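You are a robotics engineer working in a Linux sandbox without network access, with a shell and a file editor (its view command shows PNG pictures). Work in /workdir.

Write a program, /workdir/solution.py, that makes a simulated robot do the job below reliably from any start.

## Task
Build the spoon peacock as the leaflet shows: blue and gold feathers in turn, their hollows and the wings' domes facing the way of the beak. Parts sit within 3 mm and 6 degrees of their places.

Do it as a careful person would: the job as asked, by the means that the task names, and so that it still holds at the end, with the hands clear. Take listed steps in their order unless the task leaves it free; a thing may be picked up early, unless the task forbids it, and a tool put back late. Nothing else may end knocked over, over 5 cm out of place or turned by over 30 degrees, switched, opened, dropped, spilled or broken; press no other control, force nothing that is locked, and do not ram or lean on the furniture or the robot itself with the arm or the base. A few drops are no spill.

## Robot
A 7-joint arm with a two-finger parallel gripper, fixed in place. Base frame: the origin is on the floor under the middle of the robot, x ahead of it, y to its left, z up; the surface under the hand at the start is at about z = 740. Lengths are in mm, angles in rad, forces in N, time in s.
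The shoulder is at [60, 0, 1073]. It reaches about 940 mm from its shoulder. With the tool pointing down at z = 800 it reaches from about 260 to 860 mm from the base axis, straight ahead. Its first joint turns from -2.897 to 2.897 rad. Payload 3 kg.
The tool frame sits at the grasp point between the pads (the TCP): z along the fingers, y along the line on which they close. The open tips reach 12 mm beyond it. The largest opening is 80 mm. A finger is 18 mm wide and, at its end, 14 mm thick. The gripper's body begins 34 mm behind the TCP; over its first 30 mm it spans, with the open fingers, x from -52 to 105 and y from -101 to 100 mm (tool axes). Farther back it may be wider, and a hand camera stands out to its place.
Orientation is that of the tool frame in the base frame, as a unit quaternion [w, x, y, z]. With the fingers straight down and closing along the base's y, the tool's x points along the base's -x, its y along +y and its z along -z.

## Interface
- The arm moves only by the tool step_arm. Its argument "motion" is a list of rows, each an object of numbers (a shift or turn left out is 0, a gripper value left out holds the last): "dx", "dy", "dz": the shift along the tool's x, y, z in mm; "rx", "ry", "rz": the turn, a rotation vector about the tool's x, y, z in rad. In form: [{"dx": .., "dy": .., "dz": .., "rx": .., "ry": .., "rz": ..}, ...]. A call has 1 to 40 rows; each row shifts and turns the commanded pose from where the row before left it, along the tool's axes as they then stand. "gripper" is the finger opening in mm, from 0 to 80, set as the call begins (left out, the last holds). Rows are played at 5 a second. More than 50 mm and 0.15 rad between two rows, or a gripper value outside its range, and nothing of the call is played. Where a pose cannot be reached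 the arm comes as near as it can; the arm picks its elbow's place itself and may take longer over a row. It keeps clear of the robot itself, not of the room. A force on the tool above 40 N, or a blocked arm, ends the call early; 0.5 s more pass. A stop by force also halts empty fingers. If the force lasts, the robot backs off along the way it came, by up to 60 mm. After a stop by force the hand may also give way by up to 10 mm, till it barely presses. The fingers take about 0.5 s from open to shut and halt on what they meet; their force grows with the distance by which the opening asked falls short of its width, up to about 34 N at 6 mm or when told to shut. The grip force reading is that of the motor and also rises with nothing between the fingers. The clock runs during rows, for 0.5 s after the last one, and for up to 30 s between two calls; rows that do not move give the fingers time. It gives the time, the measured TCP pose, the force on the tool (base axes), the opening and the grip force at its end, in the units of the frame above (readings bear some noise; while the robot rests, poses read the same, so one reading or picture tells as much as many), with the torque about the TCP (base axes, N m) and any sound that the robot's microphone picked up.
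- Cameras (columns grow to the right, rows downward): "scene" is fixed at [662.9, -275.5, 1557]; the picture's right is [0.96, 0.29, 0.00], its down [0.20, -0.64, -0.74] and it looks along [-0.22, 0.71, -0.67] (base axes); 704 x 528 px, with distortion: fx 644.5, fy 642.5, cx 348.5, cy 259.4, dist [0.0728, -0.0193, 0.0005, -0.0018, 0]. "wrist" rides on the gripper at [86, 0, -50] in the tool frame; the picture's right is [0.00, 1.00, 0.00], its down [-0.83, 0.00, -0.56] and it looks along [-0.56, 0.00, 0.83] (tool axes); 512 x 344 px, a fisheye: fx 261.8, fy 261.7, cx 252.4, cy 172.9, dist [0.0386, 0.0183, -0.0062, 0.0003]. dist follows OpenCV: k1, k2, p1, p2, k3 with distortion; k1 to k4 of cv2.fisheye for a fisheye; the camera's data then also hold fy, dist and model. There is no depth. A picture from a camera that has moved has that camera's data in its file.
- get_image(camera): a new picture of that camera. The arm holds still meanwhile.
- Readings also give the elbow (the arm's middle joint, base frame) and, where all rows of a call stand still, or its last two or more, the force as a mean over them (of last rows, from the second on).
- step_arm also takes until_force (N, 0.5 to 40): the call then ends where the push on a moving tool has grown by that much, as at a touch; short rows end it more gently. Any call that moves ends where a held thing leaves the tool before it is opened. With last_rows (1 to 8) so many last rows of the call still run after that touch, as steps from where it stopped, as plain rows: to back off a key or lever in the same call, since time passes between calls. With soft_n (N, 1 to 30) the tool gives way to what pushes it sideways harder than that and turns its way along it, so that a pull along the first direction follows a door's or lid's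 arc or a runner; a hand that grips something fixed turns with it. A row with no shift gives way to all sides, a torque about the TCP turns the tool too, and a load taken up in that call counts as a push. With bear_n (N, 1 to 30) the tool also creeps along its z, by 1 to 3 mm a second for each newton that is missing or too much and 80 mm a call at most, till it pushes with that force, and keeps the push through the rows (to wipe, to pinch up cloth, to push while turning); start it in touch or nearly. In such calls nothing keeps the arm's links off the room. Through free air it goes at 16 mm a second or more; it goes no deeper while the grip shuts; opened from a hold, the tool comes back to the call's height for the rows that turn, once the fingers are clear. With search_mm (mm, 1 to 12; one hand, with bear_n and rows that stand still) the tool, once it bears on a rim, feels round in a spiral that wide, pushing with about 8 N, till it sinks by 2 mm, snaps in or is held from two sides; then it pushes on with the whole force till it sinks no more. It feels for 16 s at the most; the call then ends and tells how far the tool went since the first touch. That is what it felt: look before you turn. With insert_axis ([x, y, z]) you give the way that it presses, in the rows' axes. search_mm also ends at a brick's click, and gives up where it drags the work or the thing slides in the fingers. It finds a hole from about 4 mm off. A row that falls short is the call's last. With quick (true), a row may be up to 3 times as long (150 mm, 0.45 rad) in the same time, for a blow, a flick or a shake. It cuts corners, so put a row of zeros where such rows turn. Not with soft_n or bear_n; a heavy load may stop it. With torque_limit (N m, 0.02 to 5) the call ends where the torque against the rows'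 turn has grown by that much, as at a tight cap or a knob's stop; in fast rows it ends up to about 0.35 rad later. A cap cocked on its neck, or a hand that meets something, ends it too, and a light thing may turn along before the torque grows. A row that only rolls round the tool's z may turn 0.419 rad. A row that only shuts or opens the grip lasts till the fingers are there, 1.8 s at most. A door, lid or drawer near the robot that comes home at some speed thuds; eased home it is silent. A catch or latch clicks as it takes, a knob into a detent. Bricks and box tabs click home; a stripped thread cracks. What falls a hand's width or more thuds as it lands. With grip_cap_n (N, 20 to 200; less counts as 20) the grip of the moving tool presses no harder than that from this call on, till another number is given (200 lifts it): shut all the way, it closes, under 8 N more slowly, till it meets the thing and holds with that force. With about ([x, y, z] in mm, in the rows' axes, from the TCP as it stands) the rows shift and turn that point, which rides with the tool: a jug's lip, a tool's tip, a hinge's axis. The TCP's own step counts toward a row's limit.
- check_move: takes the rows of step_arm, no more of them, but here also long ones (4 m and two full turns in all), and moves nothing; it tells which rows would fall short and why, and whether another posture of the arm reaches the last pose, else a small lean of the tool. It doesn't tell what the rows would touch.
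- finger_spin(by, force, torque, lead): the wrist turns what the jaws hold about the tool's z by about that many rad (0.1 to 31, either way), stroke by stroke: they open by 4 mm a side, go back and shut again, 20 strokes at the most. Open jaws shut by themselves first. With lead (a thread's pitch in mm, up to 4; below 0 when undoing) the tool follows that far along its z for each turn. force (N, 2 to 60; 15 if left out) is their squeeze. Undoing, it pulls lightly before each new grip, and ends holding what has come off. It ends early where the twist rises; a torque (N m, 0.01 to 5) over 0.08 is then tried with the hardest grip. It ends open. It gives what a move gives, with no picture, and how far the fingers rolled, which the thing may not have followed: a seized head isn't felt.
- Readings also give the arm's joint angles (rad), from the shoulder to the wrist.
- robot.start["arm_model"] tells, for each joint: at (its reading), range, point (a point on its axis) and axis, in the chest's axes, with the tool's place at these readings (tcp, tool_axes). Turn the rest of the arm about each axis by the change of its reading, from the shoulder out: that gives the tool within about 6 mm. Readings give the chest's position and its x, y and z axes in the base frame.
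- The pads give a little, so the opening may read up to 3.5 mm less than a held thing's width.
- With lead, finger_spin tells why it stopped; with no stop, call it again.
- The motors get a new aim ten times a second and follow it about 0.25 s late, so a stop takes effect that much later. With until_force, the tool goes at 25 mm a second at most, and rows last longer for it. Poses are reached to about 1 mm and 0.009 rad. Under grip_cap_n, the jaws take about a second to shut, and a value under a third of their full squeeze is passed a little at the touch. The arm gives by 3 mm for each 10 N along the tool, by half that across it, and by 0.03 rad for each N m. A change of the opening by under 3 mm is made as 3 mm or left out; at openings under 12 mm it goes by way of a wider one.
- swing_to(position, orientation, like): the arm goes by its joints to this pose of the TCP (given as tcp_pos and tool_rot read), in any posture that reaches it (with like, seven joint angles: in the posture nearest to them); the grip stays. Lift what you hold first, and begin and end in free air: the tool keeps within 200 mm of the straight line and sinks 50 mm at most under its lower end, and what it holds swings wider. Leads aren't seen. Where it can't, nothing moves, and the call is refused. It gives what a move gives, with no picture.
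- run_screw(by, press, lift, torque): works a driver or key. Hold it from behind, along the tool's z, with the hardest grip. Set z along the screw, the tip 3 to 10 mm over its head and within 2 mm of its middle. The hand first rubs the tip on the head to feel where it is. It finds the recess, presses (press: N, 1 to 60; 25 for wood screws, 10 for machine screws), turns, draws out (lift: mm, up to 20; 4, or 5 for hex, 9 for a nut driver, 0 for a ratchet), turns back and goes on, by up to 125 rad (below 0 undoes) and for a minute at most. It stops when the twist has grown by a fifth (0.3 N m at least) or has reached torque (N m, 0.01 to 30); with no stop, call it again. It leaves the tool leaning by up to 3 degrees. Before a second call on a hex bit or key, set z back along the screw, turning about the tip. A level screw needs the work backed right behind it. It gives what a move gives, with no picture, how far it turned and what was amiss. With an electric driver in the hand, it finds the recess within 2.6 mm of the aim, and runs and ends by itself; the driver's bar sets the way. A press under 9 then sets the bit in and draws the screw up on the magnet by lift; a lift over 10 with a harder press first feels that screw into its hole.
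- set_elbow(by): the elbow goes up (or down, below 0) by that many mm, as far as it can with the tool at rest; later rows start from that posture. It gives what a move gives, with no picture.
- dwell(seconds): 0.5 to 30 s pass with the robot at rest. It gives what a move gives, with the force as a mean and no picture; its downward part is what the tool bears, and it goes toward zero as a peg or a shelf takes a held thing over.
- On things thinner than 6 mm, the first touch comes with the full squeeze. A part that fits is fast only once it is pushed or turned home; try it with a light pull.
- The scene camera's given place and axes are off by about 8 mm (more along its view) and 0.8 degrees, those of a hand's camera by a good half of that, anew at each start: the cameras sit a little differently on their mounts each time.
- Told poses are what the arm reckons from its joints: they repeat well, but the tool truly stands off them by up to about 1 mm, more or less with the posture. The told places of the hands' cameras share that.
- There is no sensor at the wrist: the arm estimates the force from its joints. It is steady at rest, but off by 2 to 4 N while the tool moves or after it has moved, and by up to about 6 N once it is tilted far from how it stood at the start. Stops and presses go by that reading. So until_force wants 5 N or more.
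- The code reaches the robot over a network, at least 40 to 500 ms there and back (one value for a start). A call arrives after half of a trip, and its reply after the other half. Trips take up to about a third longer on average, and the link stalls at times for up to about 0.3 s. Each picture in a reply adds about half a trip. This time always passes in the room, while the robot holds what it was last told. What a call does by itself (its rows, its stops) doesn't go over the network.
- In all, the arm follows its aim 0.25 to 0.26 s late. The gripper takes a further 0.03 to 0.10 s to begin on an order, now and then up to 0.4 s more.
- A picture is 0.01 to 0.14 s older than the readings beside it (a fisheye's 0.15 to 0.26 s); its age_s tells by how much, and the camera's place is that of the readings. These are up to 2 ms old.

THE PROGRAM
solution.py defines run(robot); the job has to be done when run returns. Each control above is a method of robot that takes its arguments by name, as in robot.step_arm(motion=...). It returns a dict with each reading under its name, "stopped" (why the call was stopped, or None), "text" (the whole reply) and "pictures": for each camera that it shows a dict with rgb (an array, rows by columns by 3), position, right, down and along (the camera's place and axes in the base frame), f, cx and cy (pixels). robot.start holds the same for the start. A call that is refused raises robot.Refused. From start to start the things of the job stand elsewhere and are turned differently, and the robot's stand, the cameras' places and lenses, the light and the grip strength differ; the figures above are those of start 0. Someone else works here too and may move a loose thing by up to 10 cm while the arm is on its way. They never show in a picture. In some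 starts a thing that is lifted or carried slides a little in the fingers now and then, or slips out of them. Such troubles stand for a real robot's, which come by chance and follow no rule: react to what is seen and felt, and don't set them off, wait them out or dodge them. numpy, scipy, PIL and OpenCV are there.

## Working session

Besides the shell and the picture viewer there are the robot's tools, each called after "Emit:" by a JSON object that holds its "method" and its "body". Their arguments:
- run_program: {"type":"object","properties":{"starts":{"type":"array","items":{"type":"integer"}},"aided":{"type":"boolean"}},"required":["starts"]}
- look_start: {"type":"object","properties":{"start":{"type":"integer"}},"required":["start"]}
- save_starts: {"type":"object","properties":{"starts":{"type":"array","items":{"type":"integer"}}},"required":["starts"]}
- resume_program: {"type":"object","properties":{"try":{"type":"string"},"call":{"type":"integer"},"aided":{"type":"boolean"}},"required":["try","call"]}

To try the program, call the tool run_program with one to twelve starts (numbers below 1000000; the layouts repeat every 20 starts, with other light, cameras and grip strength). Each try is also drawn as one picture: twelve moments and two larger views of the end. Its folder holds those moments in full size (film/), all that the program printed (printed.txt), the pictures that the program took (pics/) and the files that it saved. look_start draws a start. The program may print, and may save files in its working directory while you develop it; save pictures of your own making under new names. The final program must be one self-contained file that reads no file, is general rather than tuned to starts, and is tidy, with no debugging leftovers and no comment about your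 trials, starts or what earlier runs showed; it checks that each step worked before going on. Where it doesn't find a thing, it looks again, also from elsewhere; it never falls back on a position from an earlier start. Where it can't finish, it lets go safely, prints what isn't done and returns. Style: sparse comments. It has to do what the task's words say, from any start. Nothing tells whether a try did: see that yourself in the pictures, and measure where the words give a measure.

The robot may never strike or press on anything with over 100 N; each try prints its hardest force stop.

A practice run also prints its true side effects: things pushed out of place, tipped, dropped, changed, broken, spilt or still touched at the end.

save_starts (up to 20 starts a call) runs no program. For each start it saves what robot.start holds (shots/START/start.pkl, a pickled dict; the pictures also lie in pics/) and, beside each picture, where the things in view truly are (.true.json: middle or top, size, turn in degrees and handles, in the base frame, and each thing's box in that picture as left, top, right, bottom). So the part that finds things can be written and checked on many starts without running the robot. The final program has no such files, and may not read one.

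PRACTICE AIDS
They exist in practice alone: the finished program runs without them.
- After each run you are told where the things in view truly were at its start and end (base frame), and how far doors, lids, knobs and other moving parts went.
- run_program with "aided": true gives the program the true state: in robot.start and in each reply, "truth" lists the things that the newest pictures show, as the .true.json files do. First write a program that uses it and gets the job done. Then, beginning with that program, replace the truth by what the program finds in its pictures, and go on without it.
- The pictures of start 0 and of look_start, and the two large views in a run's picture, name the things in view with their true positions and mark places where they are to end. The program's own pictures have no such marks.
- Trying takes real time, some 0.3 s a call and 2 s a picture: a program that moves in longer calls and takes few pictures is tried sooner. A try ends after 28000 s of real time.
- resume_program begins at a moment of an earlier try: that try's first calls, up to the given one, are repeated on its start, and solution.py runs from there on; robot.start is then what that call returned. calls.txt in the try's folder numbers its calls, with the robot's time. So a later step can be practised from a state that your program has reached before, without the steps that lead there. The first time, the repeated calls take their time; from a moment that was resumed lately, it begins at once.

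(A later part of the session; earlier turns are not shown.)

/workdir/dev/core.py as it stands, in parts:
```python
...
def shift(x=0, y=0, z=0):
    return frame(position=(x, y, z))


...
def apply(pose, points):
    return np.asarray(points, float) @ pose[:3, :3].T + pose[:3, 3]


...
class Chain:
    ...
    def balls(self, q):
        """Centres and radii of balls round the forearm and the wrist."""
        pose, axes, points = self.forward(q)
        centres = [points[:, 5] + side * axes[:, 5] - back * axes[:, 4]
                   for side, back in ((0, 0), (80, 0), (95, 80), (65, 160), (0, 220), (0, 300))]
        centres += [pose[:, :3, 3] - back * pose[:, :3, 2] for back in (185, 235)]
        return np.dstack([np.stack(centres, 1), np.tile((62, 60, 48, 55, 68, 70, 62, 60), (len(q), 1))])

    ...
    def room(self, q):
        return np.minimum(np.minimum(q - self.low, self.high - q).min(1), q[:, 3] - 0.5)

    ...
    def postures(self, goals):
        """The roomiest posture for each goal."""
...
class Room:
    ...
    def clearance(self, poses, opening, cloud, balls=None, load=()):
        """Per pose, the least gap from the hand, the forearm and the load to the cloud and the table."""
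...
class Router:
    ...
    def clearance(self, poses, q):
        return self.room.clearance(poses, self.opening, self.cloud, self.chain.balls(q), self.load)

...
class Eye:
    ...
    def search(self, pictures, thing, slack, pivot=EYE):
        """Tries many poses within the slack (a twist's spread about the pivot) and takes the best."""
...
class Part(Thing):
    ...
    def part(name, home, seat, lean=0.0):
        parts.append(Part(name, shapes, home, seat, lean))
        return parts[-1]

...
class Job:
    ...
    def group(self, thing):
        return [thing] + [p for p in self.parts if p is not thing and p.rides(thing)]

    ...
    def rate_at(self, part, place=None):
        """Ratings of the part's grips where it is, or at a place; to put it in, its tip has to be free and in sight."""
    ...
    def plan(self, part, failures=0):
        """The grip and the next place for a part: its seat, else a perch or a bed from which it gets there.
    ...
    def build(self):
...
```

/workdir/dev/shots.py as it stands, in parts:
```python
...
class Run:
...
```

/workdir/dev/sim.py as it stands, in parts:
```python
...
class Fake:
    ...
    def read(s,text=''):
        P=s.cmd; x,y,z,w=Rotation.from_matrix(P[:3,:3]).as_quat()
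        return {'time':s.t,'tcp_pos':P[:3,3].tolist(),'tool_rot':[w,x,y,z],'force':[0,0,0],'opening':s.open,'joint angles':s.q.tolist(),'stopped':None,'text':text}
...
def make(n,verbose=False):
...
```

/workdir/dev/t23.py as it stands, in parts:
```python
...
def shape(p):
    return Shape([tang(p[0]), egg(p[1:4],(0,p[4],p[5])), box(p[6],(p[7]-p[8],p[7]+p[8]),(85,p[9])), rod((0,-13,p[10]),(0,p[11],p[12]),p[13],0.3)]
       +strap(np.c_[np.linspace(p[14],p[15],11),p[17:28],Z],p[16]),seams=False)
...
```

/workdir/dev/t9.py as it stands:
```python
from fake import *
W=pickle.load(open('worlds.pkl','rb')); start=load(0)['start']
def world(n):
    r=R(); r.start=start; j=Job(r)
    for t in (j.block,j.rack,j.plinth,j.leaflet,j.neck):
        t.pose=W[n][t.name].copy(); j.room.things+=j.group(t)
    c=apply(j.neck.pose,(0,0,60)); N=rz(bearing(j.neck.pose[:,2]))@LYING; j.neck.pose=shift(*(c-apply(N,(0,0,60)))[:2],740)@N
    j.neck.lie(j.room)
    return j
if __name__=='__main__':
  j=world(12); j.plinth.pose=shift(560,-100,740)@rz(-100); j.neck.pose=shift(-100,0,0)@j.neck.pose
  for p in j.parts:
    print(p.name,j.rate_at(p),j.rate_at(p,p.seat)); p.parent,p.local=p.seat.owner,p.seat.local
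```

```bash
cd /workdir && cat src/f_parts.py; cat src/h_plan.py
```

```text
# ---------------------------------------------------------------- the kit

X, Y = EYE[:2, :3]

# How parts lie when they do not stand in a place.
RESTS = {
    "fan": [rx(-90), EYE], "feather": [rx(-90), rx(90)], "tube": [rx(-90), EYE], "wing": [rx(-90), rx(90)], "crest": [rx(-90)],
    "neck": [ry(87.5) @ rz(-4.6), ry(-87.5) @ rz(4.6)],
    "body": [ry(80) @ rz(16), ry(-80) @ rz(-16), EYE, ry(68) @ rz(-35), ry(-68) @ rz(35), rx(-48), rx(48), rx(-125), rx(185)],
}

# The merit from which a match is beyond doubt, where it is not 0.8.
SURE = {"neck": 0.68, "body": 0.64, "fan": 0.7, "tube": 0.88}

# Where lying parts can be pinched: the point, the closing line, the width and how far the fingers may pass the point.
PINCHES = {
    "fan": [((0, 0, -13), X, 14.6, 6), ((0, 0, -19), X, 14.6, 6)],
    "feather": [((0, 0, 74), X, 6, 8), ((0, 0, 109), X, 28.4, 6)],
    "tube": [((0, 0, 27), X, 11.7, 5)],
    "body": [((0, -21.9, 65), X, 12.6, 5), ((24.8, 12.1, 59), Y, 6.9, 5), ((-24.8, 12.1, 59), Y, 6.9, 5),
             ((0, -21.9, 65), Y, 6.9, 5), ((0, 0, 36.2), X, 46.5, 7), ((0, 0, 36.2), Y, 69.6, 7)],
    "wing": [((0, 0, 49), X, 36.6, 6), ((0, 0, 22), X, 8, 8), ((0, 0, 12), X, 8, 8)],
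    "neck": [((0, -4, 99), Y, 6.9, 5), ((0, 0, 10), Y, 2, 4), ((0, 4.3, 57), Y, 3.6, 4)],
    "crest": [((0, 0, 46), X, 27, 4), ((0, 0, 19), X, 8, 4)],
}

# Coloured spots of the parts, and the channels by which their colour is told.
GOLD, BLUE, TEAL = (1, 0, -1), (-1, 0, 1), (-1, 1, 0)
TINTS = {"fan": ((0, 0, 25), GOLD), "gold feather": ((0, 3, 112), GOLD), "blue feather": ((0, 3, 112), BLUE),
         "tube": ((0, 0, 17), GOLD), "neck": ((0, -18, 80), GOLD), "crest": ((0, 0, 48), TEAL)}

# How far beside its place a part is aimed, try after try. What goes over a pin feels all around in each try.
ASIDE = (0, 0), (0, 0), (0, 1), (0, -1), (1.3, 0), (-1.3, 0)
AROUND = (0, 0), (0, -1.4), (0, 1.4), (1.3, -0.7), (-1.3, -0.7), (1.3, 0.7), (-1.3, 0.7), (0, -2.8), (0, 2.8)


class Place:
    """Where a part goes in along its -z: how deep, how far past home to aim, how far it is left to drop."""

    def __init__(self, owner, local, depth, push=1, drop=0):
        self.owner, self.local, self.depth, self.push, self.drop = owner, local, depth, push, drop
        self.key = owner, *local[:3, 3].round(1)

    @property
    def pose(self):
        return self.local if self.owner is None else self.owner.pose @ self.local

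    def turned(self, angle):
        return Place(self.owner, self.local @ rz(angle), self.depth, self.push, self.drop)


class Grip:
    """The tool's pose on a part, the part's width there and the opening to come with. A low grip touches the ground."""

    def __init__(self, pose, width, opening, cost=0.0, low=False):
        self.pose, self.width, self.opening, self.cost, self.low = pose, width, opening, cost, low


def make_grips(kind):
    def fanned(point, yaws, leans, width, opening, liked=0, tilt=0):
        return [Grip(shift(*point) @ rx(tilt) @ hand((0, 0, 0), yaw, lean), width, opening, abs(lean - liked) / 40)
                for yaw in yaws for lean in leans]

    return {
        "plinth": fanned((0, -16, 68), (90, -90), (0,), 30, 50) + fanned((0, -16, 77), (90, -90), (0,), 30, 50)
        + fanned((0, -16, 77), (-90,), (15, 30), 30, 50) + fanned((0, -37.9, 128), (-90,), (15, 25), 12.5, 26),
        "fan": fanned((0, 0, 30), (0, 180), (0, -15, 15, -30, -45, -58), 7.6, 24),
        "feather": fanned((0, 2.65, 116), (0, 180), (0, -15, 15, -30), 6.7, 26, tilt=1.7),
        "tube": fanned((0, 0, 33), (-90, -70, -110, -50, -130), (20, 10, 30, 45), 11.4, 24, 20),
        "body": fanned((0, -21.9, 66), (-90,), (15, 25, 5), 12.5, 26, 15),
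        "wing": fanned((0, -1, 60), (-90,), (30, 40), 34.6, 41, 30) + fanned((0, -1, 62.5), (-90,), (22,), 34, 41, 30)
        + fanned((0, -3.7, 60), (0, 180), (0,), 8.5, 24),
        "neck": fanned((0, -4, 100), (-90,), (30, 20, 40), 12.5, 26, 30)
        + fanned((0, -4, 100), (-90, 90), (0,), 12.5, 26, 30),
        "crest": fanned((0, 0, 31), (0, 180), (0, -15, 15), 4.2, 16),
    }[kind]


class Part(Thing):
    """A part of the peacock. While it stands in a place, rest is how it was last known to sit there.

    While it is held, trust is by how much a fit has to be better before it is believed to have slid.
    """

    def __init__(self, name, shapes, home, seat, lean):
        self.kind = name.split()[-1]
        super().__init__(name, shapes[self.kind])
        self.home, self.seat, self.grips = home, seat, make_grips(self.kind)
        self.tip = np.array([0, 0, self.shape.corners[:, 2].min()])
        self.tang = None if self.kind in ("fan", "tube", "body") else shapes["tang"]
        self.pivot = shift(*self.tip) @ shift(z=8)
        self.play = {"fan": 0.25, "tube": 0.4, "body": 0.7}.get(self.kind, 1.7)
        self.place = self.rest = self.goal = self.down = None
        self.unsure = self.fallen = False
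        self.trust, self.picks, self.snags, self.misses, self.searched = 0.0, 0, 0, Counter(), []
        if home:
            self.stand(home, rx(lean))

    def stand(self, place, lean=EYE):
        self.place, self.parent = place, place.owner
        self.local = self.rest = place.local @ self.pivot @ lean @ inv(self.pivot)
        self.grips = make_grips(self.kind)

    def lie(self, room):
        """Notes that the part lies loose, and works out the grips that its bed allows."""
        self.rest_on(None)
        self.place, self.grips = None, make_grips(self.kind)
        if self.kind == "tube":  # Either end can be its top, and any side its front.
            lying, outward = abs(self.pose[2, 2]) < 0.9, self.pose[:3, 3] * (1, 1, 0)
            if lying and (outward @ self.pose[:3, 2] < 0) == (self.snags % 4 < 2):
                self.pose = self.pose @ shift(z=34) @ rx(180)
            self.pose = self.pose @ rz(bearing((EYE[2, :3] if lying else -outward) @ self.pose[:3, :3]) + 90)
        for rank, (point, axis, width, depth) in enumerate(PINCHES[self.kind]):
            point, closing = apply(self.pose, point), self.pose[:3, :3] @ axis
            dome_up = width > 20 and self.pose[2, 1] * {"feather": 1, "wing": -1}.get(self.kind, 0) > 0
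            if dome_up or abs(closing[2]) > 0.6:
                continue
            if width > 40:
                closing = unit(closing * (1, 1, 0))
            down = unit(closing * closing[2] - (0, 0, 1))
            beside = point + np.outer(np.linspace(-1, 1, 9), closing) * (width / 2 + 20)
            ground = room.ground(beside)
            room_below = (beside[:, 2] - np.where(ground < point[2], ground, room.table)).min() / -down[2] - 1
            corner = frame(np.c_[np.cross(closing, down), closing, down], point + down * min(depth, room_below))
            for flip, lean in itertools.product((0, 180), (0, 25, 38, 46)):
                pose = corner @ rz(flip) @ ry(lean) @ shift(9.5 * np.sign(lean), 0, -12)
                x, y, z = apply(inv(pose) @ self.pose, self.shape.points).T
                y = y[(np.abs(x) < 9.5) & (np.abs(y) < width / 2 + 8) & (z < 13.5)]
                if len(y) and min(width - 3, 0.88 * width) < np.ptp(y) < width + 1:
                    pose, opening = pose @ shift(y=(y.min() + y.max()) / 2), min(width + 13, 79)
                    if room.clearance([pose], opening, apply(self.pose, self.shape.skin))[0] > 0.3:
                        self.grips.append(Grip(inv(self.pose) @ pose, np.ptp(y), opening, rank / 2, room_below < depth - 1.5))

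    def offset(self, place):
        """Where the part is, as a twist from its home in that place."""
        return untwist(inv(place.pose @ self.pivot) @ self.pose @ self.pivot)


def make_parts(shapes, block, rack, plinth):
    """The parts in the leaflet's order."""
    def part(name, home, seat, lean=0.0):
        parts.append(Part(name, shapes, home, seat, lean))
        return parts[-1]

    parts = []
    fan = part("fan", Place(block, shift(45, 70, 50), 28, 1, 17), Place(plinth, shift(0, 38, 68), 28, 12))
    for colour, y, slots in (("gold", -40, zip((-50, 0, 50), (-36, 0, 36))),
                             ("blue", 40, zip((-75, -25, 25, 75), (-54, -18, 18, 54)))):
        for x, angle in slots:
            part(f"{colour} feather", Place(rack, shift(x, y, 4), 16), Place(fan, ry(angle) @ shift(z=34), 20), -3.15)
    for x, side in ((20, -1), (70, 1)):
        part("tube", Place(block, shift(x, 5, 20), 1), Place(plinth, shift(12 * side, -16, 28), 52, 0, 36))
    body = part("body", Place(block, shift(-65, 50, 20), 10), Place(plinth, shift(0, -16, 62), 18, 3))
    for x, side in ((-20, 1), (-75, -1)):
        part("wing", Place(block, shift(x, -70, 4), 16),
             Place(body, shift(28.3 * side, 12.1, 62.5) @ ry(45 * side) @ shift(z=-17), 17), 2.5)
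    neck = part("neck", None, Place(body, shift(0, -21.9, 53), 17, 3))
    part("crest", Place(block, shift(30, -70, 4), 16), Place(neck, shift(0, -4, 88.5), 13.5, 2), 1.5)
    return parts

    # ------------------------------------------------------------ planning

    def rate(self, thing, pose, lift, grips):
        """How well each grip suits the thing at this pose, from which it leaves by lift; 0 if not at all."""
        goals = np.array([[pose @ g.pose, pose @ g.pose @ shift(z=-45), shift(*lift) @ pose @ g.pose] for g in grips])
        cloud = self.room.cloud(self.group(thing))
        distances = np.linalg.norm((cloud - apply(pose, thing.shape.middle))[:, :2], axis=1)
        near, cloud, merits = cloud[distances < 270 + np.hypot(*lift[:2])], cloud[distances < 480], np.zeros(len(grips))
        gaps = [self.room.clearance(poses, g.opening, near).min() for poses, g in zip(goals, grips)]
        clear = np.flatnonzero(np.array(gaps) > 0.3)
        if len(clear):
            q, room = self.arm.chain.postures(goals[clear].reshape(-1, 4, 4))
            balls = self.arm.chain.balls(q[::3])
            whole = np.ptp(q[:, 6].reshape(-1, 3), axis=1) < 1.5
            for k, spare, arm in zip(clear, room.reshape(-1, 3).min(1) * whole, balls):
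                if spare > 0.08 and self.room.clearance(goals[k, :1], grips[k].opening, cloud, arm[None])[0] > 0.3:
                    merits[k] = min(spare / 0.5, 1) * (0.5 + min(gaps[k] / 16, 0.5)) / (1 + 0.5 * grips[k].cost)
        return merits

    def rate_at(self, part, place=None):
        """Ratings of the part's grips where it is, or at a place; to put it in, its tip has to be free and in sight."""
        def serves(grip):
            sight = unit(apply(inv(grip.pose @ self.eye.mount), part.tip))
            free = not part.tang or apply(grip.pose, [(-9.5, 0, 12), (9.5, 0, 12)])[:, 2].min() > 4
            return free and grip.pose[2, 2] < 0.1 and grip.width > 4 and abs(sight[1]) < 0.54

        pose = part.pose if place is None else place.pose @ shift(z=place.drop)
        fit = np.array([place is None or not place.depth or serves(grip) for grip in part.grips])
        place = place or part.place
        lift = (place.pose @ shift(z=place.depth + 26) - pose)[:3, 3] if place and place.depth else (0, 0, 25)
        merits = np.zeros(len(fit))
        if fit.any():
            merits[fit] = self.rate(part, pose, lift, list(itertools.compress(part.grips, fit)))
        return merits

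    def free_spots(self, skip, reach):
        """Points among the things on the table that have nothing within reach."""
        spots = np.mgrid[-400:401:20, -500:501:20].reshape(2, -1).T + self.plinth.pose[:2, 3]
        gaps = cKDTree(self.room.cloud(skip)[:, :2]).query(spots)[0]
        return spots[(self.room.outside(spots) < -20) & (gaps > reach)]

    def plan(self, part, failures=0):
        """The grip and the next place for a part: its seat, else a perch or a bed from which it gets there.

        After a slide or misses, other places are preferred. Returns None if no grip suits.
        """
        held = self.arm.held is part
        here = np.eye(len(part.grips))[-1] if held else self.rate_at(part)
        here *= self.random.uniform(0.4, 1, len(here)) ** min(failures + part.picks // 3, 3)
        direct = self.rate_at(part, part.seat)

        def option(merits, place):
            tried = held and place.key == part.goal.key
            doubtful = not part.trust and place is part.seat and part.kind not in ("fan", "body")
            shunned = held and (doubtful or tried and failures % 3 == 2)
            return here * merits * (0.001 if shunned else 1 + tried), place

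        def better(place):
            return place.pose[2, 2] > part.pose[2, 2] + 0.3 or part.parent is self.body and place.owner is not self.body

        options, rated, onward = [option(direct, part.seat)], [], np.sqrt(direct)
        for places in (self.perches, self.beds, lambda part: []):
            if max(merits.max() for merits, _ in options) < 0.08 * here.max():
                rated += [(self.rate_at(part, place), place) for place in places(part)]
                worths = [0.7 * (np.sqrt(merits) * onward).max() + 0.01 * better(place) for merits, place in rated]
                options += [option(worth * merits * (held | (worth > onward)), place)
                            for (merits, place), worth in zip(rated, worths)]
                onward = np.max([onward] + [worth * np.sqrt(merits) for (merits, _), worth in zip(rated, worths)], axis=0)
        merits, place = max(options, key=lambda option: option[0].max())
        return (part.grips[merits.argmax()], place) if merits.any() else None

    def perches(self, part):
        """Free places in the holders where the part can stand; for a tube or the fan also the seat, turned."""
        if not part.tang:
            seats = {"fan": [Place(self.plinth, part.seat.local, 28, 4, 21)], "tube": [part.seat], "body": []}[part.kind]
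            angles = range(0, 360, 45 if part.kind == "tube" else 180)
            return [place.turned(angle) for place in [part.home] + seats for angle in angles]
        slots = [(self.block, 80, -70)] + [(p.home.owner, *p.home.local[:2, 3]) for p in self.parts if p.home and p.tang]
        places = [Place(owner, shift(x, y, 4) @ rz(angle), 16, 1, 8 if part.kind == "wing" else 4)
                  for owner, x, y in slots for angle in (0, 180)]
        places += [Place(self.body, self.neck.seat.local @ rz(angle), 17, 1, 4) for angle in (0, 180) if part.kind == "wing"]
        taken = [p.pose[:3, 3] for p in self.parts if p is not part]
        return [place for place in places if np.linalg.norm(taken - place.pose[:3, 3], axis=1).min() > 15]

    def beds(self, part):
        """Places on the boards and the table where the part could rest: as it does now, or more upright.

        For a part that has been hard to get at, there are more of them.
        """
        if part.place:
            return []
        count, step = (28, 22.5) if part.snags else (10, 45)
        spots = self.free_spots([part], 35)
        spots = spots[np.argsort(np.abs(np.linalg.norm(spots, axis=1) - 560))]
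        chosen = [self.rack.pose[:2, 3], apply(self.block.pose, (0, -33, 0))[:2], apply(self.block.pose, (-15, 35, 0))[:2]]
        for spot in spots:
            if len(chosen) < count and np.linalg.norm(chosen - spot, axis=1).min() > 55:
                chosen.append(spot)
        up = -part.local[2, :3] if self.arm.held is part else part.pose[2, :3]
        nearest = max(RESTS[part.kind], key=lambda rest: rest[2, :3] @ up)
        rests = [nearest if nearest[2, :3] @ up > 0.55 else EYE]
        rests += [rest for rest in RESTS[part.kind]
                  if rest[2, 2] > rests[0][2, 2] + 0.3 and rest[2, :3] @ rests[0][2, :3] > -0.1]
        cloud, places = cKDTree(self.room.cloud([part])), []
        for rest, spot, angle in itertools.product(rests, chosen, np.arange(0, 360, step) + bearing(self.block.pose[:, 0])):
            points = apply(rest, part.shape.skin)
            rest = shift(*-(points.min(0) + points.max(0))[:2] / 2, 3 - points[:, 2].min()) @ rest
            pose = shift(*spot, self.room.ground(np.array([[*spot, 0]]))[0]) @ rz(angle) @ rest
            points = apply(pose, part.shape.skin)
            if np.ptp(self.room.ground(points)) == 0 and cloud.query(points + (0, 0, 10))[0].min() > 10:
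                places.append(Place(None, pose, 0))
        return places

    def ease(self, part):
        return np.sort(self.rate_at(part))[-3:].mean()

    def touches(self, part, ends):
        """Poses in which the shut fingers bear on a lying part, so far from its middle toward its ends."""
        points, grips = apply(part.pose, part.shape.skin), []
        for end in ends:
            near = apply(part.pose, part.shape.middle + (0, 0, end * np.ptp(part.shape.corners[:, 2])))
            heights = points[:, 2] - 0.4 * np.linalg.norm(points - near, axis=1)
            spot = np.r_[points[heights > heights.max() - 2.5, :2].mean(0), points[heights.argmax(), 2]]
            yaws = np.arange(0, 360, 20) + self.random.uniform(0, 20)
            for yaw, lean in itertools.product(yaws, (0, -25, -45, -60, -72, 15, 35)):
                roll = self.random.choice((0, 0, 20, -20))
                pose = hand(spot, yaw, lean) @ rz(roll)
                pose = pose @ shift(*np.sign(pose[2, :2].round(2)) * (9, 13), -12)  # Their lowest corner is on the spot.
                grips.append(Grip(inv(part.pose) @ pose, 0, 0, (abs(lean) + 2 * abs(roll)) / 40 + 6 * abs(end)))
        return grips

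    def raking(self, part):
        """A pose in which the shut fingers bear on a lying part, and a move that draws it into the open."""
        start, points, grips = part.pose, apply(part.pose, part.shape.skin), self.touches(part, (0, -0.35, 0.35))
        grips = ranked(grips, self.rate(part, start, (0, 0, 8), grips), 16)
        cloud = self.room.cloud([part])
        cloud = cKDTree(cloud[cloud[:, 2] > points[:, 2].min() + 3])
        options, middle = [], points.mean(0)
        for distance, angle in itertools.product((35, 70, 120), np.arange(0, 360, 30) + self.random.uniform(0, 30)):
            move = rz(angle)[:3, 0] * distance
            outside = self.room.outside(middle + move)
            inward = outside < max(self.room.outside(middle) - 10, 0)
            if grips and (inward or outside < 50):
                merits = self.rate(part, start, move, grips) * self.rate(part, start, move / 2, grips)
                if merits.any():
                    gap = cloud.query(points + np.linspace(0.3, 1, 12)[:, None, None] * move)[0].min()
                    part.pose = self.room.settled(part.shape, shift(*move) @ start, 10)
                    part.lie(self.room)
                    merit = (self.ease(part) + distance / 4000) * np.clip(gap / 8, 0.1, 1) ** 2 * merits.max() ** 0.2
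                    options.append((merit * (1 if inward else 0.1), start @ grips[merits.argmax()].pose, move))
        part.pose = start
        part.lie(self.room)
        if not options:
            raise Trouble(f"the {part.name} lies out of the hand's reach")
        return max(options, key=lambda option: option[0])[1:]

    def foresee(self, part, margin=0):
        """Ratings of the part's grips where it waits and at its seat, once the parts before it are in.

        The first also hold if the plinth should creep nearer or aside by the margin.
        """
        earlier, start = self.parts[:self.parts.index(part)], self.plinth.pose
        states = [(thing, thing.parent, thing.local) for thing in earlier + [self.plinth]]
        for other in earlier:
            other.parent, other.local = other.seat.owner, other.seat.local
        here, there = self.rate_at(part), self.rate_at(part, part.seat)
        for angle in (-60, 60):
            if here.any() and there.any():
                self.plinth.pose = shift(*apply(rz(angle), margin * unit((part.pose - start)[:3, 3] * (1, 1, 0)))) @ start
                here = np.minimum(here, self.rate_at(part))
        for thing, parent, local in states:
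            thing.parent, thing.local = parent, local
        return here, there

    def suits(self, part, least, margin, ease):
        if not part.place and self.ease(part) < min(least, ease):
            return False
        here, there = self.foresee(part, margin)
        if part.place:
            return (here * there).max() > least or min(here.max(), there.max()) > 2 * least
        return there.max() > least

    def order_feathers(self):
        """Those nearest the plinth go first, and the seats that would overhang the rack are filled last."""
        toward = unit((self.rack.pose - self.plinth.pose)[:3, 3])
        for first, last in ((1, 4), (4, 8)):
            run = slice(first + sum(p.place is p.seat for p in self.parts[first:last]), last)
            self.parts[first:last] = sorted(self.parts[first:last], key=lambda p: (
                p.place is not p.seat, p.place is not None, np.linalg.norm((p.pose - self.plinth.pose)[:2, 3])))
            seats = sorted((p.seat for p in self.parts[run]), key=lambda seat: (
                3 * abs(seat.local[0, 2]) + 0.5 * self.plinth.pose[:3, :3] @ seat.local[:3, 2] @ toward))
            for part, seat in zip(self.parts[run], seats):
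                part.seat = seat

    def plinth_grips(self):
        """By its pins, above any tubes, or else by the body; with what is on it out of the hand's way."""
        plinth, load = self.plinth, self.group(self.plinth)[1:]
        tubes = any(part.kind == "tube" for part in load)
        grips = make_grips("plinth")[6:] if self.body in load else make_grips("plinth")[2 * tubes:6]
        cloud = self.room.cloud([t for t in self.room.things if t not in load])
        grips = [g for g in grips if self.room.clearance(plinth.pose @ g.pose @ [EYE, shift(z=-45)], g.opening, cloud).min() > 1]
        return ranked(grips, self.rate(plinth, plinth.pose, (0, 0, 50), grips))

    def plinth_way(self, goal, grips):
        """A grip and poses that take the plinth to the goal, just above the table."""
        plinth, start = self.plinth, self.plinth.pose
        cloud = self.room.cloud(self.group(plinth))
        cloud = cloud[np.linalg.norm(cloud - start[:3, 3], axis=1) < 450]
        low, tree = cloud[cloud[:, 2] < TABLE + 45], cKDTree(cloud)
        top = np.vstack([apply(inv(start) @ t.pose, t.shape.skin[::4]) for t in self.group(plinth)[1:]] + [(0, 38, 68)])
        ends = shift(*(goal - start)[:3, 3]) @ start, shift(*(start - goal)[:3, 3]) @ goal
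        for via in (goal,) + ends:
            way = [start] + line(start, via, 8, 4) + line(via, goal, 8, 4)
            gaps = [min(np.linalg.norm(np.maximum(np.abs(apply(inv(pose), low)[:, :2]) - (70, 55), 0), axis=1).min(),
                        tree.query(apply(pose, top), distance_upper_bound=40)[0].min() - 8) for pose in way]
            if min(gaps) < min(6, gaps[0] - 0.3) or gaps[-1] < 10:
                continue
            for grip in grips:
                poses = np.array(way[::3] + [goal]) @ grip.pose
                poses = np.vstack([poses, poses[-1:] @ shift(z=-45)])
                q, room = self.arm.chain.postures(poses)
                if (room.min() > 0.06 and np.abs(np.diff(q[:, 6])).max() < 1
                        and self.room.clearance(poses, grip.opening, cloud).min() > 5):
                    return grip, way

    def sites(self, angles):
        """Poses for the plinth, turned by the angles from facing the robot; the handiest first."""
        start, options = self.plinth.pose, []
        for spot, angle in itertools.product([start[:2, 3], *self.free_spots(self.group(self.plinth), 66)], angles):
            cost = np.linalg.norm(spot - start[:2, 3]) + abs(angle + 3) + 2 * max(0, abs(np.linalg.norm(spot) - 620) - 70)
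            options.append((cost, shift(*spot, start[2, 3]) @ rz(bearing(spot) - 90 + angle)))
        return [goal for _, goal in sorted(options, key=lambda option: option[0])]

    def plinth_aside(self, part):
        """A grip and a way to where the plinth lets the hand get on with a lying part; None if that does not help."""
        def merit(pose):
            plinth.pose = pose
            merits = self.rate_at(part)
            if part.kind == "fan" and merits.any():
                merits *= np.max([self.rate_at(part, place) for place in self.perches(part)], axis=0)
            merits = np.r_[merits, 0.15 * self.rate(part, part.pose, (0, 0, 8), touches)]
            plinth.pose = start
            return np.sort(merits)[-2:].mean()

        plinth, start, grips, touches = self.plinth, self.plinth.pose, self.plinth_grips(), self.touches(part, [0])[::2]
        upon = (np.abs(apply(inv(start) @ part.pose, part.shape.middle)[:2]) < (70, 55)).all()
        part.rest_on(plinth if upon else None)
        enough = 1.5 * merit(start) + 0.03
        if grips and (upon or part.kind == "fan" or merit(raised(start, -1000)) > enough):
            sites = self.sites((-8, 8, -35, 35, -70, 70))
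            ways = (self.plinth_way(goal, grips) for goal in sites[:100] + sites[100:1500:7] if merit(goal) > enough)
            return next(filter(None, ways), None)

    def plinth_plan(self):
        """A grip and a way to where the plinth faces the robot with room for the hand; None if it is there."""
        plinth, start, grips = self.plinth, self.plinth.pose, self.plinth_grips()
        options = [start] if unit(start[:2, 1]) @ unit(start[:2, 3]) > 0.8 else []
        options += self.sites((-8, 8, -24, 24))[:240] if grips else []
        checks, ways = [part for part in self.parts[::-1] if not self.seated(part)], {}
        plinth.pose = raised(start, -1000)
        eases = {part: 0.6 * self.ease(part) * (lowest(part.shape, part.pose) < TABLE + 24) for part in checks}
        plinth.pose = start
        levels = ((0.22, 25), (0.1, 15), (0.03, 6))[len(self.group(plinth)) > 1:]
        for demands, (k, goal) in itertools.product(levels, enumerate(options)):
            if k not in ways:
                ways[k] = None if goal is start else self.plinth_way(goal, grips)
            if ways[k] or goal is start:
                plinth.pose = goal
                self.order_feathers()
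                hindrance = next((part for part in checks if not self.suits(part, *demands, eases[part])), None)
                plinth.pose = start
                if hindrance is None:
                    return ways[k]
                checks.sort(key=lambda part: part is not hindrance)
        raise Trouble("there is no room for the peacock")

    def access(self, part):
        """How well a lying part can be gripped when its turn comes, by its best few grips."""
        return np.sort(self.foresee(part, 20)[0])[-4:].mean()

    def parking(self, part):
        """A grip, and beds where the part can still be reached when its turn comes."""
        start, here, beds = part.pose, self.rate_at(part), self.beds(part)
        merits = np.array([here * self.rate_at(part, bed) for bed in beds])
        if not merits.any():
            raise Trouble(f"there is no place to lay the {part.name} aside")
        for row, bed in zip(merits, beds):
            if row.any():
                part.pose = raised(bed.pose, -3)
                row *= self.access(part) ** 2 + 0.02 * self.rate_at(part).mean()
                part.pose = start
        best = merits.max(0).argmax()
        return part.grips[best], ranked(beds, merits[:, best])
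```

```bash
cd /workdir && for d in runs/03[0124]_start*; do [ -f $d/log.txt ] && python - $d <<'E'
import sys,re
L=open(sys.argv[1]+'/log.txt').read().split('\n')
out=[]
for i,l in enumerate(L):
    if re.search(r' plan wing',l):
        g=next((m for m in L[i+1:i+3] if ' grip ' in m),'')
        m=re.search(r'grip (\w+)(?: to (\w+))?',g)
        if m: out.append(m[1]+('>'+m[2][0] if m[2] and m[2]!='body' else ''))
    if 'TROUBLE' in l and 'wing' in l: out.append('!'+('miss' if 'did not go' in l else 'slid' if 'slid' in l else 'slip' if 'slipped' in l else 'x'))
print(sys.argv[1][5:],' '.join(out[:16]))
E
done; cat dev/sim.py | head -120
```

```text
030_start100 0 2
030_start101 0 0
030_start102 1 2 1
030_start103 0 2
030_start104 2 2
030_start105 0 0
030_start106 
030_start107 0 0
030_start108 0 0
030_start109 0 0
030_start110 1 4>r !miss 5>r 0
030_start111 0 0
031_start112 2 0
031_start113 0 0
031_start114 0 0 !miss 5 !slip 9>b 23>b 0 !miss 5 !miss !slip 10>N 9>b !slip none
031_start115 0 0
031_start116 0 !miss 5 !miss 5>b !miss 5 !miss 5 !slid 5>b !slip none none none none
031_start117 1 0
031_start118 4>r !miss 5>r 0 2
031_start119 2 2
031_start120 0 2
031_start121 
031_start122 1 1
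031_start123 0 2
032_start200 0 2
032_start201 0 0
032_start202 1 1
032_start203 0 2
032_start204 2 2
032_start205 0 0
032_start206 0 0
032_start207 0 1
032_start208 0 0
032_start209 0 0
032_start210 1 4>r !miss 5>r 0
032_start211 0 0 !slip none 9 18
034_start212 2 0
034_start214 0 0
034_start217 2 0
034_start218 4>r !miss 5>r !miss 5>r !miss 5>r !slid 5>r !miss 5>r !miss 5>r !miss 5>r !miss
034_start304 2 2
034_start305 0 0 !miss 5
034_start306 0 0
034_start307 0 0
034_start308 0 0
034_start309 0 0
034_start310 1 4>r !miss 5>r 0
034_start311 0 0
"""Offline kinematic stand-in: perfect eye, min-norm arm."""
from t9 import *
import traceback, collections
class Fake:
    def __init__(s):
        s.start=start; s.chain=Chain(start); s.q=np.array(start['joint angles']); s.open=80.; s.t=0.; s.width=0; s.calls=0
        s.cmd=s.chain.forward(s.q[None])[0][0]; s.short=0; s.gap=(99,''); s.job=None
    def read(s,text=''):
        P=s.cmd; x,y,z,w=Rotation.from_matrix(P[:3,:3]).as_quat()
        return {'time':s.t,'tcp_pos':P[:3,3].tolist(),'tool_rot':[w,x,y,z],'force':[0,0,0],'opening':s.open,'joint angles':s.q.tolist(),'stopped':None,'text':text}
    def step_arm(s,motion,gripper=None,until_force=None):
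        s.calls+=1; s.t+=0.8+0.2*len(motion); assert 1<=len(motion)<=40
        if gripper is not None: assert 0<=gripper<=80; s.open=max(gripper,s.width if gripper==0 else 0)
        a=s.job.arm; cloud=s.job.room.cloud(a.carried()); load=a.load()
        for r in motion:
            d=np.array([r[k] for k in ('dx','dy','dz')]); w=np.array([r[k] for k in ('rx','ry','rz')])
            assert np.linalg.norm(d)<=50 and np.linalg.norm(w)<=0.15,(d,w)
            goal=s.cmd@shift(*d)@turn(w); L=line(s.cmd,goal,10,3); q=s.chain.follow(s.q,np.array(L+[goal]*4))
            if q is None or np.linalg.norm((s.chain.forward(q[-1:])[0][0]-goal)[:3,3])>3:
                s.short+=1; s.log('SHORT',s.q); return s.read('out of reach')
            s.q,s.cmd=q[-1],goal
            if s.watch:
                g=s.job.room.clearance([goal],s.open,cloud,s.chain.balls(q[-1:]),load)[0]
                if g<s.gap[0]: s.gap=(g,s.doing)
        return s.read()
    def set_elbow(s,by):
        s.calls+=1; s.t+=1; s.q=s.chain.solve(s.cmd[None],s.q)[0][0]; return s.read()
def make(n,verbose=False):
    w=world(n); rb=Fake(); rb.start=dict(start,**{k:v for k,v in rb.read().items()}); j=Job(rb); rb.job=j; rb.watch=False; rb.doing=''; j.rb=rb
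    j.row=[]; rb.log=lambda *x:(j.row.append(x[0]),verbose and print(*x))
    j.true={}; j.looks=0
    def look(): j.looks+=1; p=R(); p.rgb=start['pictures']['wrist']['rgb']; p.lens=start['pictures']['wrist']; return p
    j.eye.look=look; j.eye.score=lambda *x:0.9; j.eye.fit=lambda P,sl,*a,**k:[0.9]*len(sl)
    def survey():
        j.surveys+=1; j.sweep(((520,-24,(-45,-15,15,45)),(700,-10,(-32,0,32))))
        if j.plinth not in j.room.things:
            for t,u in zip((j.block,j.rack,j.plinth,j.leaflet),(w.block,w.rack,w.plinth,w.leaflet)): t.pose=u.pose; j.room.things+=j.group(t)
            j.neck.pose=w.neck.pose; j.calibrate()
            j.room.stakes=[c for b in (j.block,j.rack,j.plinth) for c in apply(b.pose,b.shape.corners[:8])]+list(apply(j.leaflet.pose,[(-210,0,0),(210,0,0)]))
        return []
    j.survey=survey
    def find(part,pictures):
        part.pose=j.true.pop(part,part.pose); j.look_at(apply(part.pose,part.shape.middle),200,((0,-30),(50,-10),(-50,-10))); part.lie(j.room); j.room.things.append(part)
    j.find=find
    take=j.take
    def take2(t,g):
        rb.width=g.width-.5; rb.doing=t.name; j.row.append(t.name.split()[-1][:2]+(str(t.grips.index(g)) if hasattr(t,'grips') else '')); take(t,g)
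    j.take=take2
    travel=j.arm.travel
    def travel2(g):
        rb.watch=True
        try: travel(g)
        finally: rb.watch=False
    j.arm.travel=travel2
    rake=j.rake
    def rake2(p): j.row.append('RAKE'); rb.width=0; rake(p); p.pose=j.room.settled(p.shape,p.pose,20)
    j.rake=rake2
    lg=j.let_go
    def let_go(p,pl):
        if pl is not p.seat: j.row[-1]+='>'+(pl.owner.name[0] if pl.owner else 'T')
        lg(p,pl)
    j.let_go=let_go
    attempt=j.attempt
    def attempt2(step,*x,**k):
        def step2(*x):
            try: step(*x)
            except Trouble as e:
                j.row.append('!'+str(e)[:22]+'@'+[f.name for f in traceback.extract_tb(e.__traceback__) if f.name not in('g','step2','travel','travel2','find','__init__')][-1]+'!'); raise
        return attempt(step2,*x,**k)
    j.attempt=attempt2
    return j
if __name__=='__main__':
    import io,contextlib
    for n in map(int,sys.argv[1:]):
        j=make(n); t0=time.time()
        with contextlib.redirect_stdout(io.StringIO()): j.build(); j.finish()
        P=j.plinth.pose
        print(n,'seated',sum(j.seated(p) for p in j.parts),f'r{np.hypot(*P[:2,3]):.0f} mv{np.linalg.norm((P-W[n]["plinth"])[:2,3]):.0f} t{j.rb.t:.0f} c{j.rb.calls} p{j.looks} cpu{time.time()-t0:.0f} gap {j.rb.gap[0]:.1f} {j.rb.gap[1]} |',*j.row,flush=True)
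```

```bash
cd /workdir && cat dev/shots.py; sed -n 1,167p src/b_shapes.py | grep -n -i -A14 "def bowl\|\"wing\"" | head -90; cat > dev/t80.py <<'E'
from shots import *
import sys
for name in sys.argv[1:]:
    r=Run(name)
    print(name)
    for k,s in enumerate(r.shots):
        held=[(n,p) for n,p,h in s['things'] if h and n=='wing']
        if held:
            P=held[0][1]; c=apply(P,(0,-2,41)); T=[x for x in s['truth'] if 'wing' in x['name']]
            if T:
                x=min(T,key=lambda x:np.linalg.norm(c-x['centre']))
                print(k,'open',s['opening'],'tilt',x['tilt'],'model',round(np.degrees(np.arccos(P[2,2].clip(-1,1))),1),'tool',round(np.degrees(np.arccos(-s['tool'][2,2].clip(-1,1))),1),{a:b for a,b in x.items() if a not in('name','box','tilt')} if k%7==0 else '')
E
```

```text
from fake import *
import glob
class Run:
    def __init__(s,n):
        d=glob.glob(f'/workdir/runs/{n}*')[0]; f=open(d+'/shots.pkl','rb'); s.start=pickle.load(f); s.shots=[]
        while True:
            try: s.shots.append(pickle.load(f))
            except EOFError: break
        s.room,s.arm,s.eye=setup(s.start)
    def pic(s,k):
        p=s.shots[k]; P=Picture(p['data'],p['tool'],p['opening']); P.n=k; return P
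    def scene(s,k):
        p=s.shots[k]; s.arm.reading=p['read']; s.eye.mount=p['mount']; s.room.things[:]=[]
        for n,P,held in p['things']:
            t=Thing(n,S[n.split()[-1]],None,P)
            if held: t.rest_on(s.arm); s.held=t
            s.room.things.append(t)
    def get(s,n,at=None):
        at=s.arm.pose[:3,3] if at is None else at
        return min([t for t in s.room.things if n in t.name],key=lambda t:np.linalg.norm(apply(t.pose,t.shape.corners.mean(0))-at))
def crop(eye,p,things,centre,half=45,k=4,gain=1.3):
    im=draw(eye,p,things,k,gain); u,v=(p.project(apply(inv(p.tool@eye.mount),centre))*k).astype(int)
    im=cv2.copyMakeBorder(im,*[half*k*2]*4,cv2.BORDER_CONSTANT); u+=half*k*2; v+=half*k*2
    return im[v-half*k:v+half*k,u-half*k:u+half*k]
def comp(r,k,n=3):
    d=dict(r.shots[k]['data']); d['rgb']=np.max([r.shots[k+i]['data']['rgb'] for i in range(n)],axis=0); return Picture(d,r.shots[k]['tool'],r.shots[k]['opening'])
def restore(r,k):
    """Job with the things as they were believed to be at picture k."""
    rb=R(); rb.start=r.start; j=Job(rb); p=r.shots[k]; j.arm.reading=p['read']; j.arm.aim=j.arm.pose; j.eye.mount=p['mount']; j.eye.doubt=0
    pool=[j.block,j.rack,j.plinth,j.leaflet]+list(j.parts)
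    for n,P,held in p['things']:
        t=next(t for t in pool if t.name==n); pool.remove(t); t.parent=None; t.local=P; j.room.things.append(t)
        if held: t.rest_on(j.arm); j.arm.held=t
    j.room.stakes=[c for b in (j.block,j.rack,j.plinth) for c in apply(b.pose,b.shape.corners[:8])]+list(apply(j.leaflet.pose,[(-210,0,0),(210,0,0)]))
    for t in j.parts:
        if t.parent is None and t.place is not None and t in j.room.things:
            for pl in [q.seat for q in j.parts if q.kind==t.kind]+j.perches(j.neck)+[q.home for q in j.parts if q.home]+[t.place]:
                if np.linalg.norm((pl.pose-t.pose)[:3,3])<5 and pl.pose[:3,0]@t.pose[:3,0]>0: t.place=pl; t.rest_on(pl.owner); t.rest=t.local; break
    return j
def plan_view(j,path='/workdir/v/a.png',extra=(),scale=1.0):
    """Top view of the believed world."""
    pts=[apply(t.pose,t.shape.skin) for t in j.room.things]; allp=np.vstack(pts); lo=allp.min(0)-40; hi=allp.max(0)+40
    im=np.full((int((hi[0]-lo[0])*scale),int((hi[1]-lo[1])*scale),3),255,np.uint8)
    for P,c in [(p,None) for p in pts]+[(np.atleast_2d(e),(0,0,255)) for e in extra]:
        for p in P[np.argsort(P[:,2])]:
            h=np.clip((p[2]-740)/200,0,1); cv2.circle(im,(int((hi[1]-p[1])*scale),int((hi[0]-p[0])*scale)),1,c or (int(200*(1-h)),int(150*h+40),int(255*h*.5)),-1)
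    cv2.imwrite(path,im); return im
38:def bowl(width, length, centre, depth):
39-    """A spoon's bowl, with its dome at y = depth."""
40-    t = np.arange(28) * 2 * np.pi / 28
41-    outline = np.c_[width * np.sin(t) * (1 - 0.17 * np.cos(t)), 0 * t, length * np.cos(t)]
42-    rings = [(1, -0.85 * np.sign(depth))] + [(s, depth * (1 - s ** 2.4)) for s in (1, 0.9, 0.75, 0.55, 0.3, 0.05)]
43-    return np.vstack([outline * s + (0, y, centre) for s, y in rings])
44-
45-
46-class Shape:
47-    """A union of convex solids: its edges serve the eye, its skin the clearance checks."""
48-
49-    def __init__(self, solids, edge_step=1.5, skin_step=4.0, seams=True):
50-        self.corners = np.vstack(solids)
51-        self.faces, edges, skin = [], [], []
52-        for index, solid in enumerate(solids):
--
132:        "wing": Shape([tang(25), bowl(18.1, 29, 53, -8.1)]),
133-        "neck": Shape([tang(21), egg((8.3, 10.6, 7.4), (0, -5.5, 81.4)), socket(shift(0, -4, 102), 17),
134-                       rod((0, -13, 80.4), (0, -29.4, 79.1), 3.2, 0.3)] + strap(spine, 1.9), seams=False),
135-        "crest": Shape([tang(28)] + [s for x, z in ((-11, 46), (0, 48), (11, 46))
136-                                     for s in (egg(2.5, (x, 0, z), 10), rod((x / 5, 0, 27), (x, 0, z), 1.1))], 1.0, 3),
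137-    }
138-
139-
140-def lowest(shape, pose):
141-    return apply(pose, shape.corners)[:, 2].min()
142-
143-
144-class Thing:
145-    """A shape whose pose is kept relative to what carries it."""
146-
```

```bash
cd /workdir/dev && python t80.py 034_start310 032_start210 030_start110 031_start118 2>&1 | cut -c1-250 | head -90
```

```text
034_start310
123 open 34.6 tilt 3 model 2.7 tool 42.7 
124 open 34.6 tilt 44 model 44.7 tool 56.7 
125 open 34.6 tilt 44 model 45.1 tool 57.2 
126 open 34.6 tilt 44 model 44.6 tool 57.0 {'centre': [378.0, 382.0, 890.0], 'size': [36.0, 9.0, 82.0], 'yaw': -48.0, 'foot_top_z': [848.0, 932.0]}
127 open 34.6 tilt 44 model 44.8 tool 57.2 
132 open 7.8 tilt 2 model 0.1 tool 0.1 
133 open 7.8 tilt 2 model 0.2 tool 0.2 {'centre': [167.0, 640.0, 828.0], 'size': [36.0, 9.0, 82.0], 'yaw': 128.0, 'foot_top_z': [787.0, 869.0]}
134 open 7.8 tilt 2 model 0.2 tool 0.2 
135 open 7.8 tilt 4 model 0.3 tool 0.3 
136 open 7.8 tilt 3 model 0.5 tool 0.5 
137 open 7.8 tilt 3 model 0.6 tool 0.6 
138 open 7.8 tilt 3 model 0.5 tool 0.5 
139 open 7.8 tilt 1 model 0.2 tool 2.9 
140 open 7.8 tilt 1 model 0.2 tool 2.9 {'centre': [168.0, 641.0, 813.0], 'size': [36.0, 9.0, 82.0], 'yaw': 129.0, 'foot_top_z': [771.0, 854.0]}
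141 open 7.8 tilt 1 model 0.2 tool 2.9 
146 open 34.0 tilt 3 model 2.5 tool 32.5 
147 open 34.0 tilt 45 model 45.1 tool 52.2 {'centre': [291.0, 480.0, 912.0], 'size': [36.0, 9.0, 82.0], 'yaw': -48.0, 'foot_top_z': [870.0, 954.0]}
148 open 34.0 tilt 45 model 45.0 tool 52.6 
149 open 34.0 tilt 45 model 44.8 tool 52.2 
150 open 34.0 tilt 45 model 44.8 tool 52.2 
032_start210
030_start110
123 open 34.6 tilt 3 model 2.9 tool 42.9 
124 open 34.6 tilt 43 model 44.5 tool 56.3 
125 open 34.6 tilt 44 model 45.4 tool 56.8 
126 open 34.6 tilt 44 model 44.9 tool 56.8 {'centre': [378.0, 383.0, 889.0], 'size': [36.0, 9.0, 82.0], 'yaw': -47.0, 'foot_top_z': [847.0, 931.0]}
127 open 34.6 tilt 44 model 45.1 tool 57.0 
132 open 7.8 tilt 2 model 0.6 tool 0.4 
133 open 7.8 tilt 2 model 0.3 tool 0.3 {'centre': [167.0, 640.0, 828.0], 'size': [36.0, 9.0, 82.0], 'yaw': 128.0, 'foot_top_z': [787.0, 869.0]}
134 open 7.8 tilt 2 model 0.3 tool 0.5 
135 open 7.8 tilt 3 model 0.3 tool 0.5 
136 open 7.8 tilt 3 model 0.9 tool 0.7 
137 open 7.8 tilt 3 model 0.8 tool 0.6 
138 open 7.8 tilt 3 model 0.8 tool 0.6 
139 open 7.8 tilt 1 model 0.1 tool 2.3 
140 open 7.8 tilt 1 model 0.1 tool 2.3 {'centre': [169.0, 641.0, 813.0], 'size': [36.0, 9.0, 82.0], 'yaw': 128.0, 'foot_top_z': [771.0, 854.0]}
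141 open 7.8 tilt 2 model 0.3 tool 2.6 
146 open 34.1 tilt 3 model 2.6 tool 32.6 
147 open 34.1 tilt 46 model 45.1 tool 52.1 {'centre': [291.0, 480.0, 913.0], 'size': [36.0, 9.0, 82.0], 'yaw': -47.0, 'foot_top_z': [872.0, 955.0]}
148 open 34.1 tilt 46 model 45.1 tool 52.1 
149 open 34.1 tilt 46 model 45.1 tool 52.1 
150 open 34.1 tilt 46 model 45.1 tool 52.2 
031_start118
123 open 8.2 tilt 2 model 1.0 tool 1.1 
124 open 8.2 tilt 2 model 0.2 tool 0.2 
125 open 8.2 tilt 2 model 0.1 tool 0.1 
126 open 8.2 tilt 3 model 0.2 tool 0.2 {'centre': [391.0, 352.0, 801.0], 'size': [36.0, 9.0, 82.0], 'yaw': 87.0, 'foot_top_z': [759.0, 843.0]}
127 open 8.2 tilt 3 model 1.0 tool 1.1 
128 open 8.2 tilt 3 model 1.0 tool 1.1 
129 open 8.2 tilt 3 model 1.0 tool 1.1 
130 open 8.2 tilt 2 model 0.2 tool 2.2 
131 open 8.2 tilt 2 model 0.3 tool 2.6 
132 open 8.2 tilt 2 model 0.3 tool 2.6 
133 open 8.2 tilt 2 model 0.3 tool 2.6 {'centre': [390.0, 352.0, 793.0], 'size': [36.0, 9.0, 82.0], 'yaw': 86.0, 'foot_top_z': [751.0, 834.0]}
138 open 34.2 tilt 3 model 2.8 tool 32.9 
139 open 34.2 tilt 45 model 44.9 tool 52.2 
140 open 34.2 tilt 45 model 44.8 tool 51.9 {'centre': [605.0, 27.0, 901.0], 'size': [36.0, 9.0, 82.0], 'yaw': -74.0, 'foot_top_z': [860.0, 943.0]}
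141 open 34.2 tilt 45 model 44.8 tool 51.9 
142 open 34.2 tilt 45 model 44.9 tool 52.0 
147 open 34.2 tilt 3 model 2.7 tool 24.7 {'centre': [510.0, -81.0, 827.0], 'size': [36.0, 9.0, 82.0], 'yaw': -87.0, 'foot_top_z': [785.0, 868.0]}
148 open 34.2 tilt 45 model 45.4 tool 49.2 
149 open 34.2 tilt 45 model 45.0 tool 48.8 
150 open 34.2 tilt 45 model 44.9 tool 49.0 
151 open 34.2 tilt 45 model 44.9 tool 49.1 
```

```bash
cd /workdir/dev && cat > t81.py <<'E'
from sim import *
import io,contextlib
class Stop(Exception): pass
for n in map(int,sys.argv[1:]):
    j=make(n); plan=j.plan
    def plan2(part,f=0):
        if part.kind=='wing':
            print('layout',n,'wing at',part.pose[:3,3],'here',j.rate_at(part).round(2).tolist(),'seat',j.rate_at(part,part.seat).round(2).tolist(),file=sys.stderr)
            if part.place is part.home:
              for g in part.grips[:3]:
                pose=part.pose; goals=np.array([pose@g.pose,pose@g.pose@shift(z=-45),shift(0,0,42)@pose@g.pose])
                cloud=j.room.cloud(j.group(part)); q,room=j.arm.chain.postures(goals)
                print('   gap',j.room.clearance(goals,g.opening,cloud).round(1).tolist(),'room',room.round(2).tolist(),'arm',j.room.clearance(goals[:1],g.opening,cloud,j.arm.chain.balls(q[:1])).round(1),q[0].round(2).tolist(),
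                      [(t.name,round(j.room.clearance(goals,g.opening,apply(t.pose,t.shape.skin)).min(),1)) for t in j.room.things if t is not part and j.room.clearance(goals,g.opening,apply(t.pose,t.shape.skin)).min()<4],file=sys.stderr)
        if part.kind=='neck': raise Stop
        return plan(part,f)
    j.plan=plan2
    try:
        with contextlib.redirect_stdout(io.StringIO()): j.build()
    except Stop: pass
E
python t81.py 18 & python t81.py 10 2> /tmp/l10; wait; cat /tmp/l10
```

```text
layout 10 wing at [392.65 157.9  744.01] here [0.0, 0.15, 0.0, 0.32, 0.32] seat [0.88, 0.69, 0.91, 0.0, 0.0]
   gap [1.5, 22.0, 15.3] room [0.29, -1.0, 0.3] arm [1.5] [0.62, 0.17, -0.14, 2.7, 2.58, 0.32, -2.83] [('wing', np.float64(1.5)), ('crest', np.float64(2.3))]
   gap [1.7, 24.0, 15.0] room [0.21, 0.14, 0.22] arm [1.7] [0.49, 0.15, -0.09, 2.78, 2.65, 0.56, -2.98] [('wing', np.float64(1.7)), ('crest', np.float64(2.1))]
   gap [0.9, 22.6, 17.6] room [0.39, 0.01, 0.06] arm [0.9] [0.67, 0.19, -0.12, 2.65, 2.39, 0.16, -2.58] [('wing', np.float64(0.9))]
layout 10 wing at [392.65 157.9  744.01] here [0.0, 0.07, 0.0, 0.32, 0.32] seat [0.88, 0.29, 0.91, 0.0, 0.0]
   gap [1.5, 22.0, 15.3] room [0.29, -1.0, 0.3] arm [1.5] [0.62, 0.17, -0.14, 2.7, 2.58, 0.32, -2.83] [('wing', np.float64(1.5)), ('crest', np.float64(2.3))]
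   gap [1.7, 24.0, 15.0] room [0.21, 0.14, 0.22] arm [1.7] [0.49, 0.15, -0.09, 2.78, 2.65, 0.56, -2.98] [('wing', np.float64(1.7)), ('crest', np.float64(2.1))]
   gap [0.9, 22.6, 17.6] room [0.39, 0.01, 0.06] arm [0.9] [0.67, 0.19, -0.12, 2.65, 2.39, 0.16, -2.58] [('wing', np.float64(0.9))]
layout 10 wing at [165.74 639.32 744.  ] here [1.0, 0.7, 0.91, 0.25, 1.0] seat [0.88, 0.69, 0.91, 0.0, 0.0]
layout 10 wing at [354.44 197.46 744.01] here [0.0, 0.0, 0.0, 0.23, 0.23] seat [1.0, 0.89, 0.91, 0.0, 0.0]
   gap [28.7, 30.0, 30.0] room [0.17, -1.0, -1.0] arm [28.7] [-1.39, 1.24, 1.13, 2.87, -2.45, 0.76, 1.04] []
   gap [17.1, 30.0, 30.0] room [0.13, -0.45, -1.0] arm [17.1] [-1.58, 1.49, 0.94, 2.89, -2.73, 0.77, 0.88] []
   gap [30.0, 30.0, 30.0] room [-1.0, -1.0, -1.0] arm [30.] [0.44, 0.3, 0.04, 3.01, -0.2, -0.58, -0.11] []
layout 10 wing at [165.74 639.32 744.  ] here [1.0, 0.7, 0.91, 0.25, 1.0] seat [1.0, 0.89, 0.91, 0.0, 0.0]layout 18 wing at [ 518.55 -135.    744.01] here [0.0, 0.0, 0.0, 1.0, 1.0] seat [1.0, 0.89, 0.91, 0.0, 0.0]
   gap [1.5, 22.0, 15.3] room [0.05, 0.54, 0.6] arm [1.5] [-0.66, 0.49, 0.18, 2.67, -0.42, -0.53, -0.15] [('wing', np.float64(1.5)), ('crest', np.float64(2.3))]
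   gap [1.7, 24.0, 15.0] room [-1.0, 0.4, 0.42] arm [1.7] [-0.86, 0.61, 0.36, 2.69, -0.34, -0.58, -0.36] [('wing', np.float64(1.7)), ('crest', np.float64(2.1))]
   gap [0.9, 22.6, 17.6] room [0.26, 0.45, 0.43] arm [0.9] [-0.55, 0.41, 0.06, 2.61, -0.69, -0.32, 0.15] [('wing', np.float64(0.9))]
layout 18 wing at [387.23 351.38 744.  ] here [1.0, 0.89, 0.91, 0.27, 1.0] seat [1.0, 0.89, 0.91, 0.0, 0.0]
layout 18 wing at [515.67 -80.07 744.01] here [0.0, 0.0, 0.39, 0.91, 0.91] seat [1.0, 0.88, 0.91, 0.0, 0.0]
   gap [28.7, 30.0, 30.0] room [-1.0, 0.41, 0.08] arm [28.7] [-0.44, 0.47, 0.14, 2.73, -0.25, -0.58, -0.14] []
   gap [17.1, 30.0, 30.0] room [0.27, 0.18, 0.17] arm [17.1] [-1.86, 1.31, 1.13, 2.56, -2.57, 0.62, 1.16] []
   gap [30.0, 30.0, 30.0] room [0.21, 0.28, 0.33] arm [30.] [-0.34, 0.38, 0.02, 2.7, -0.41, -0.36, 0.05] []
```

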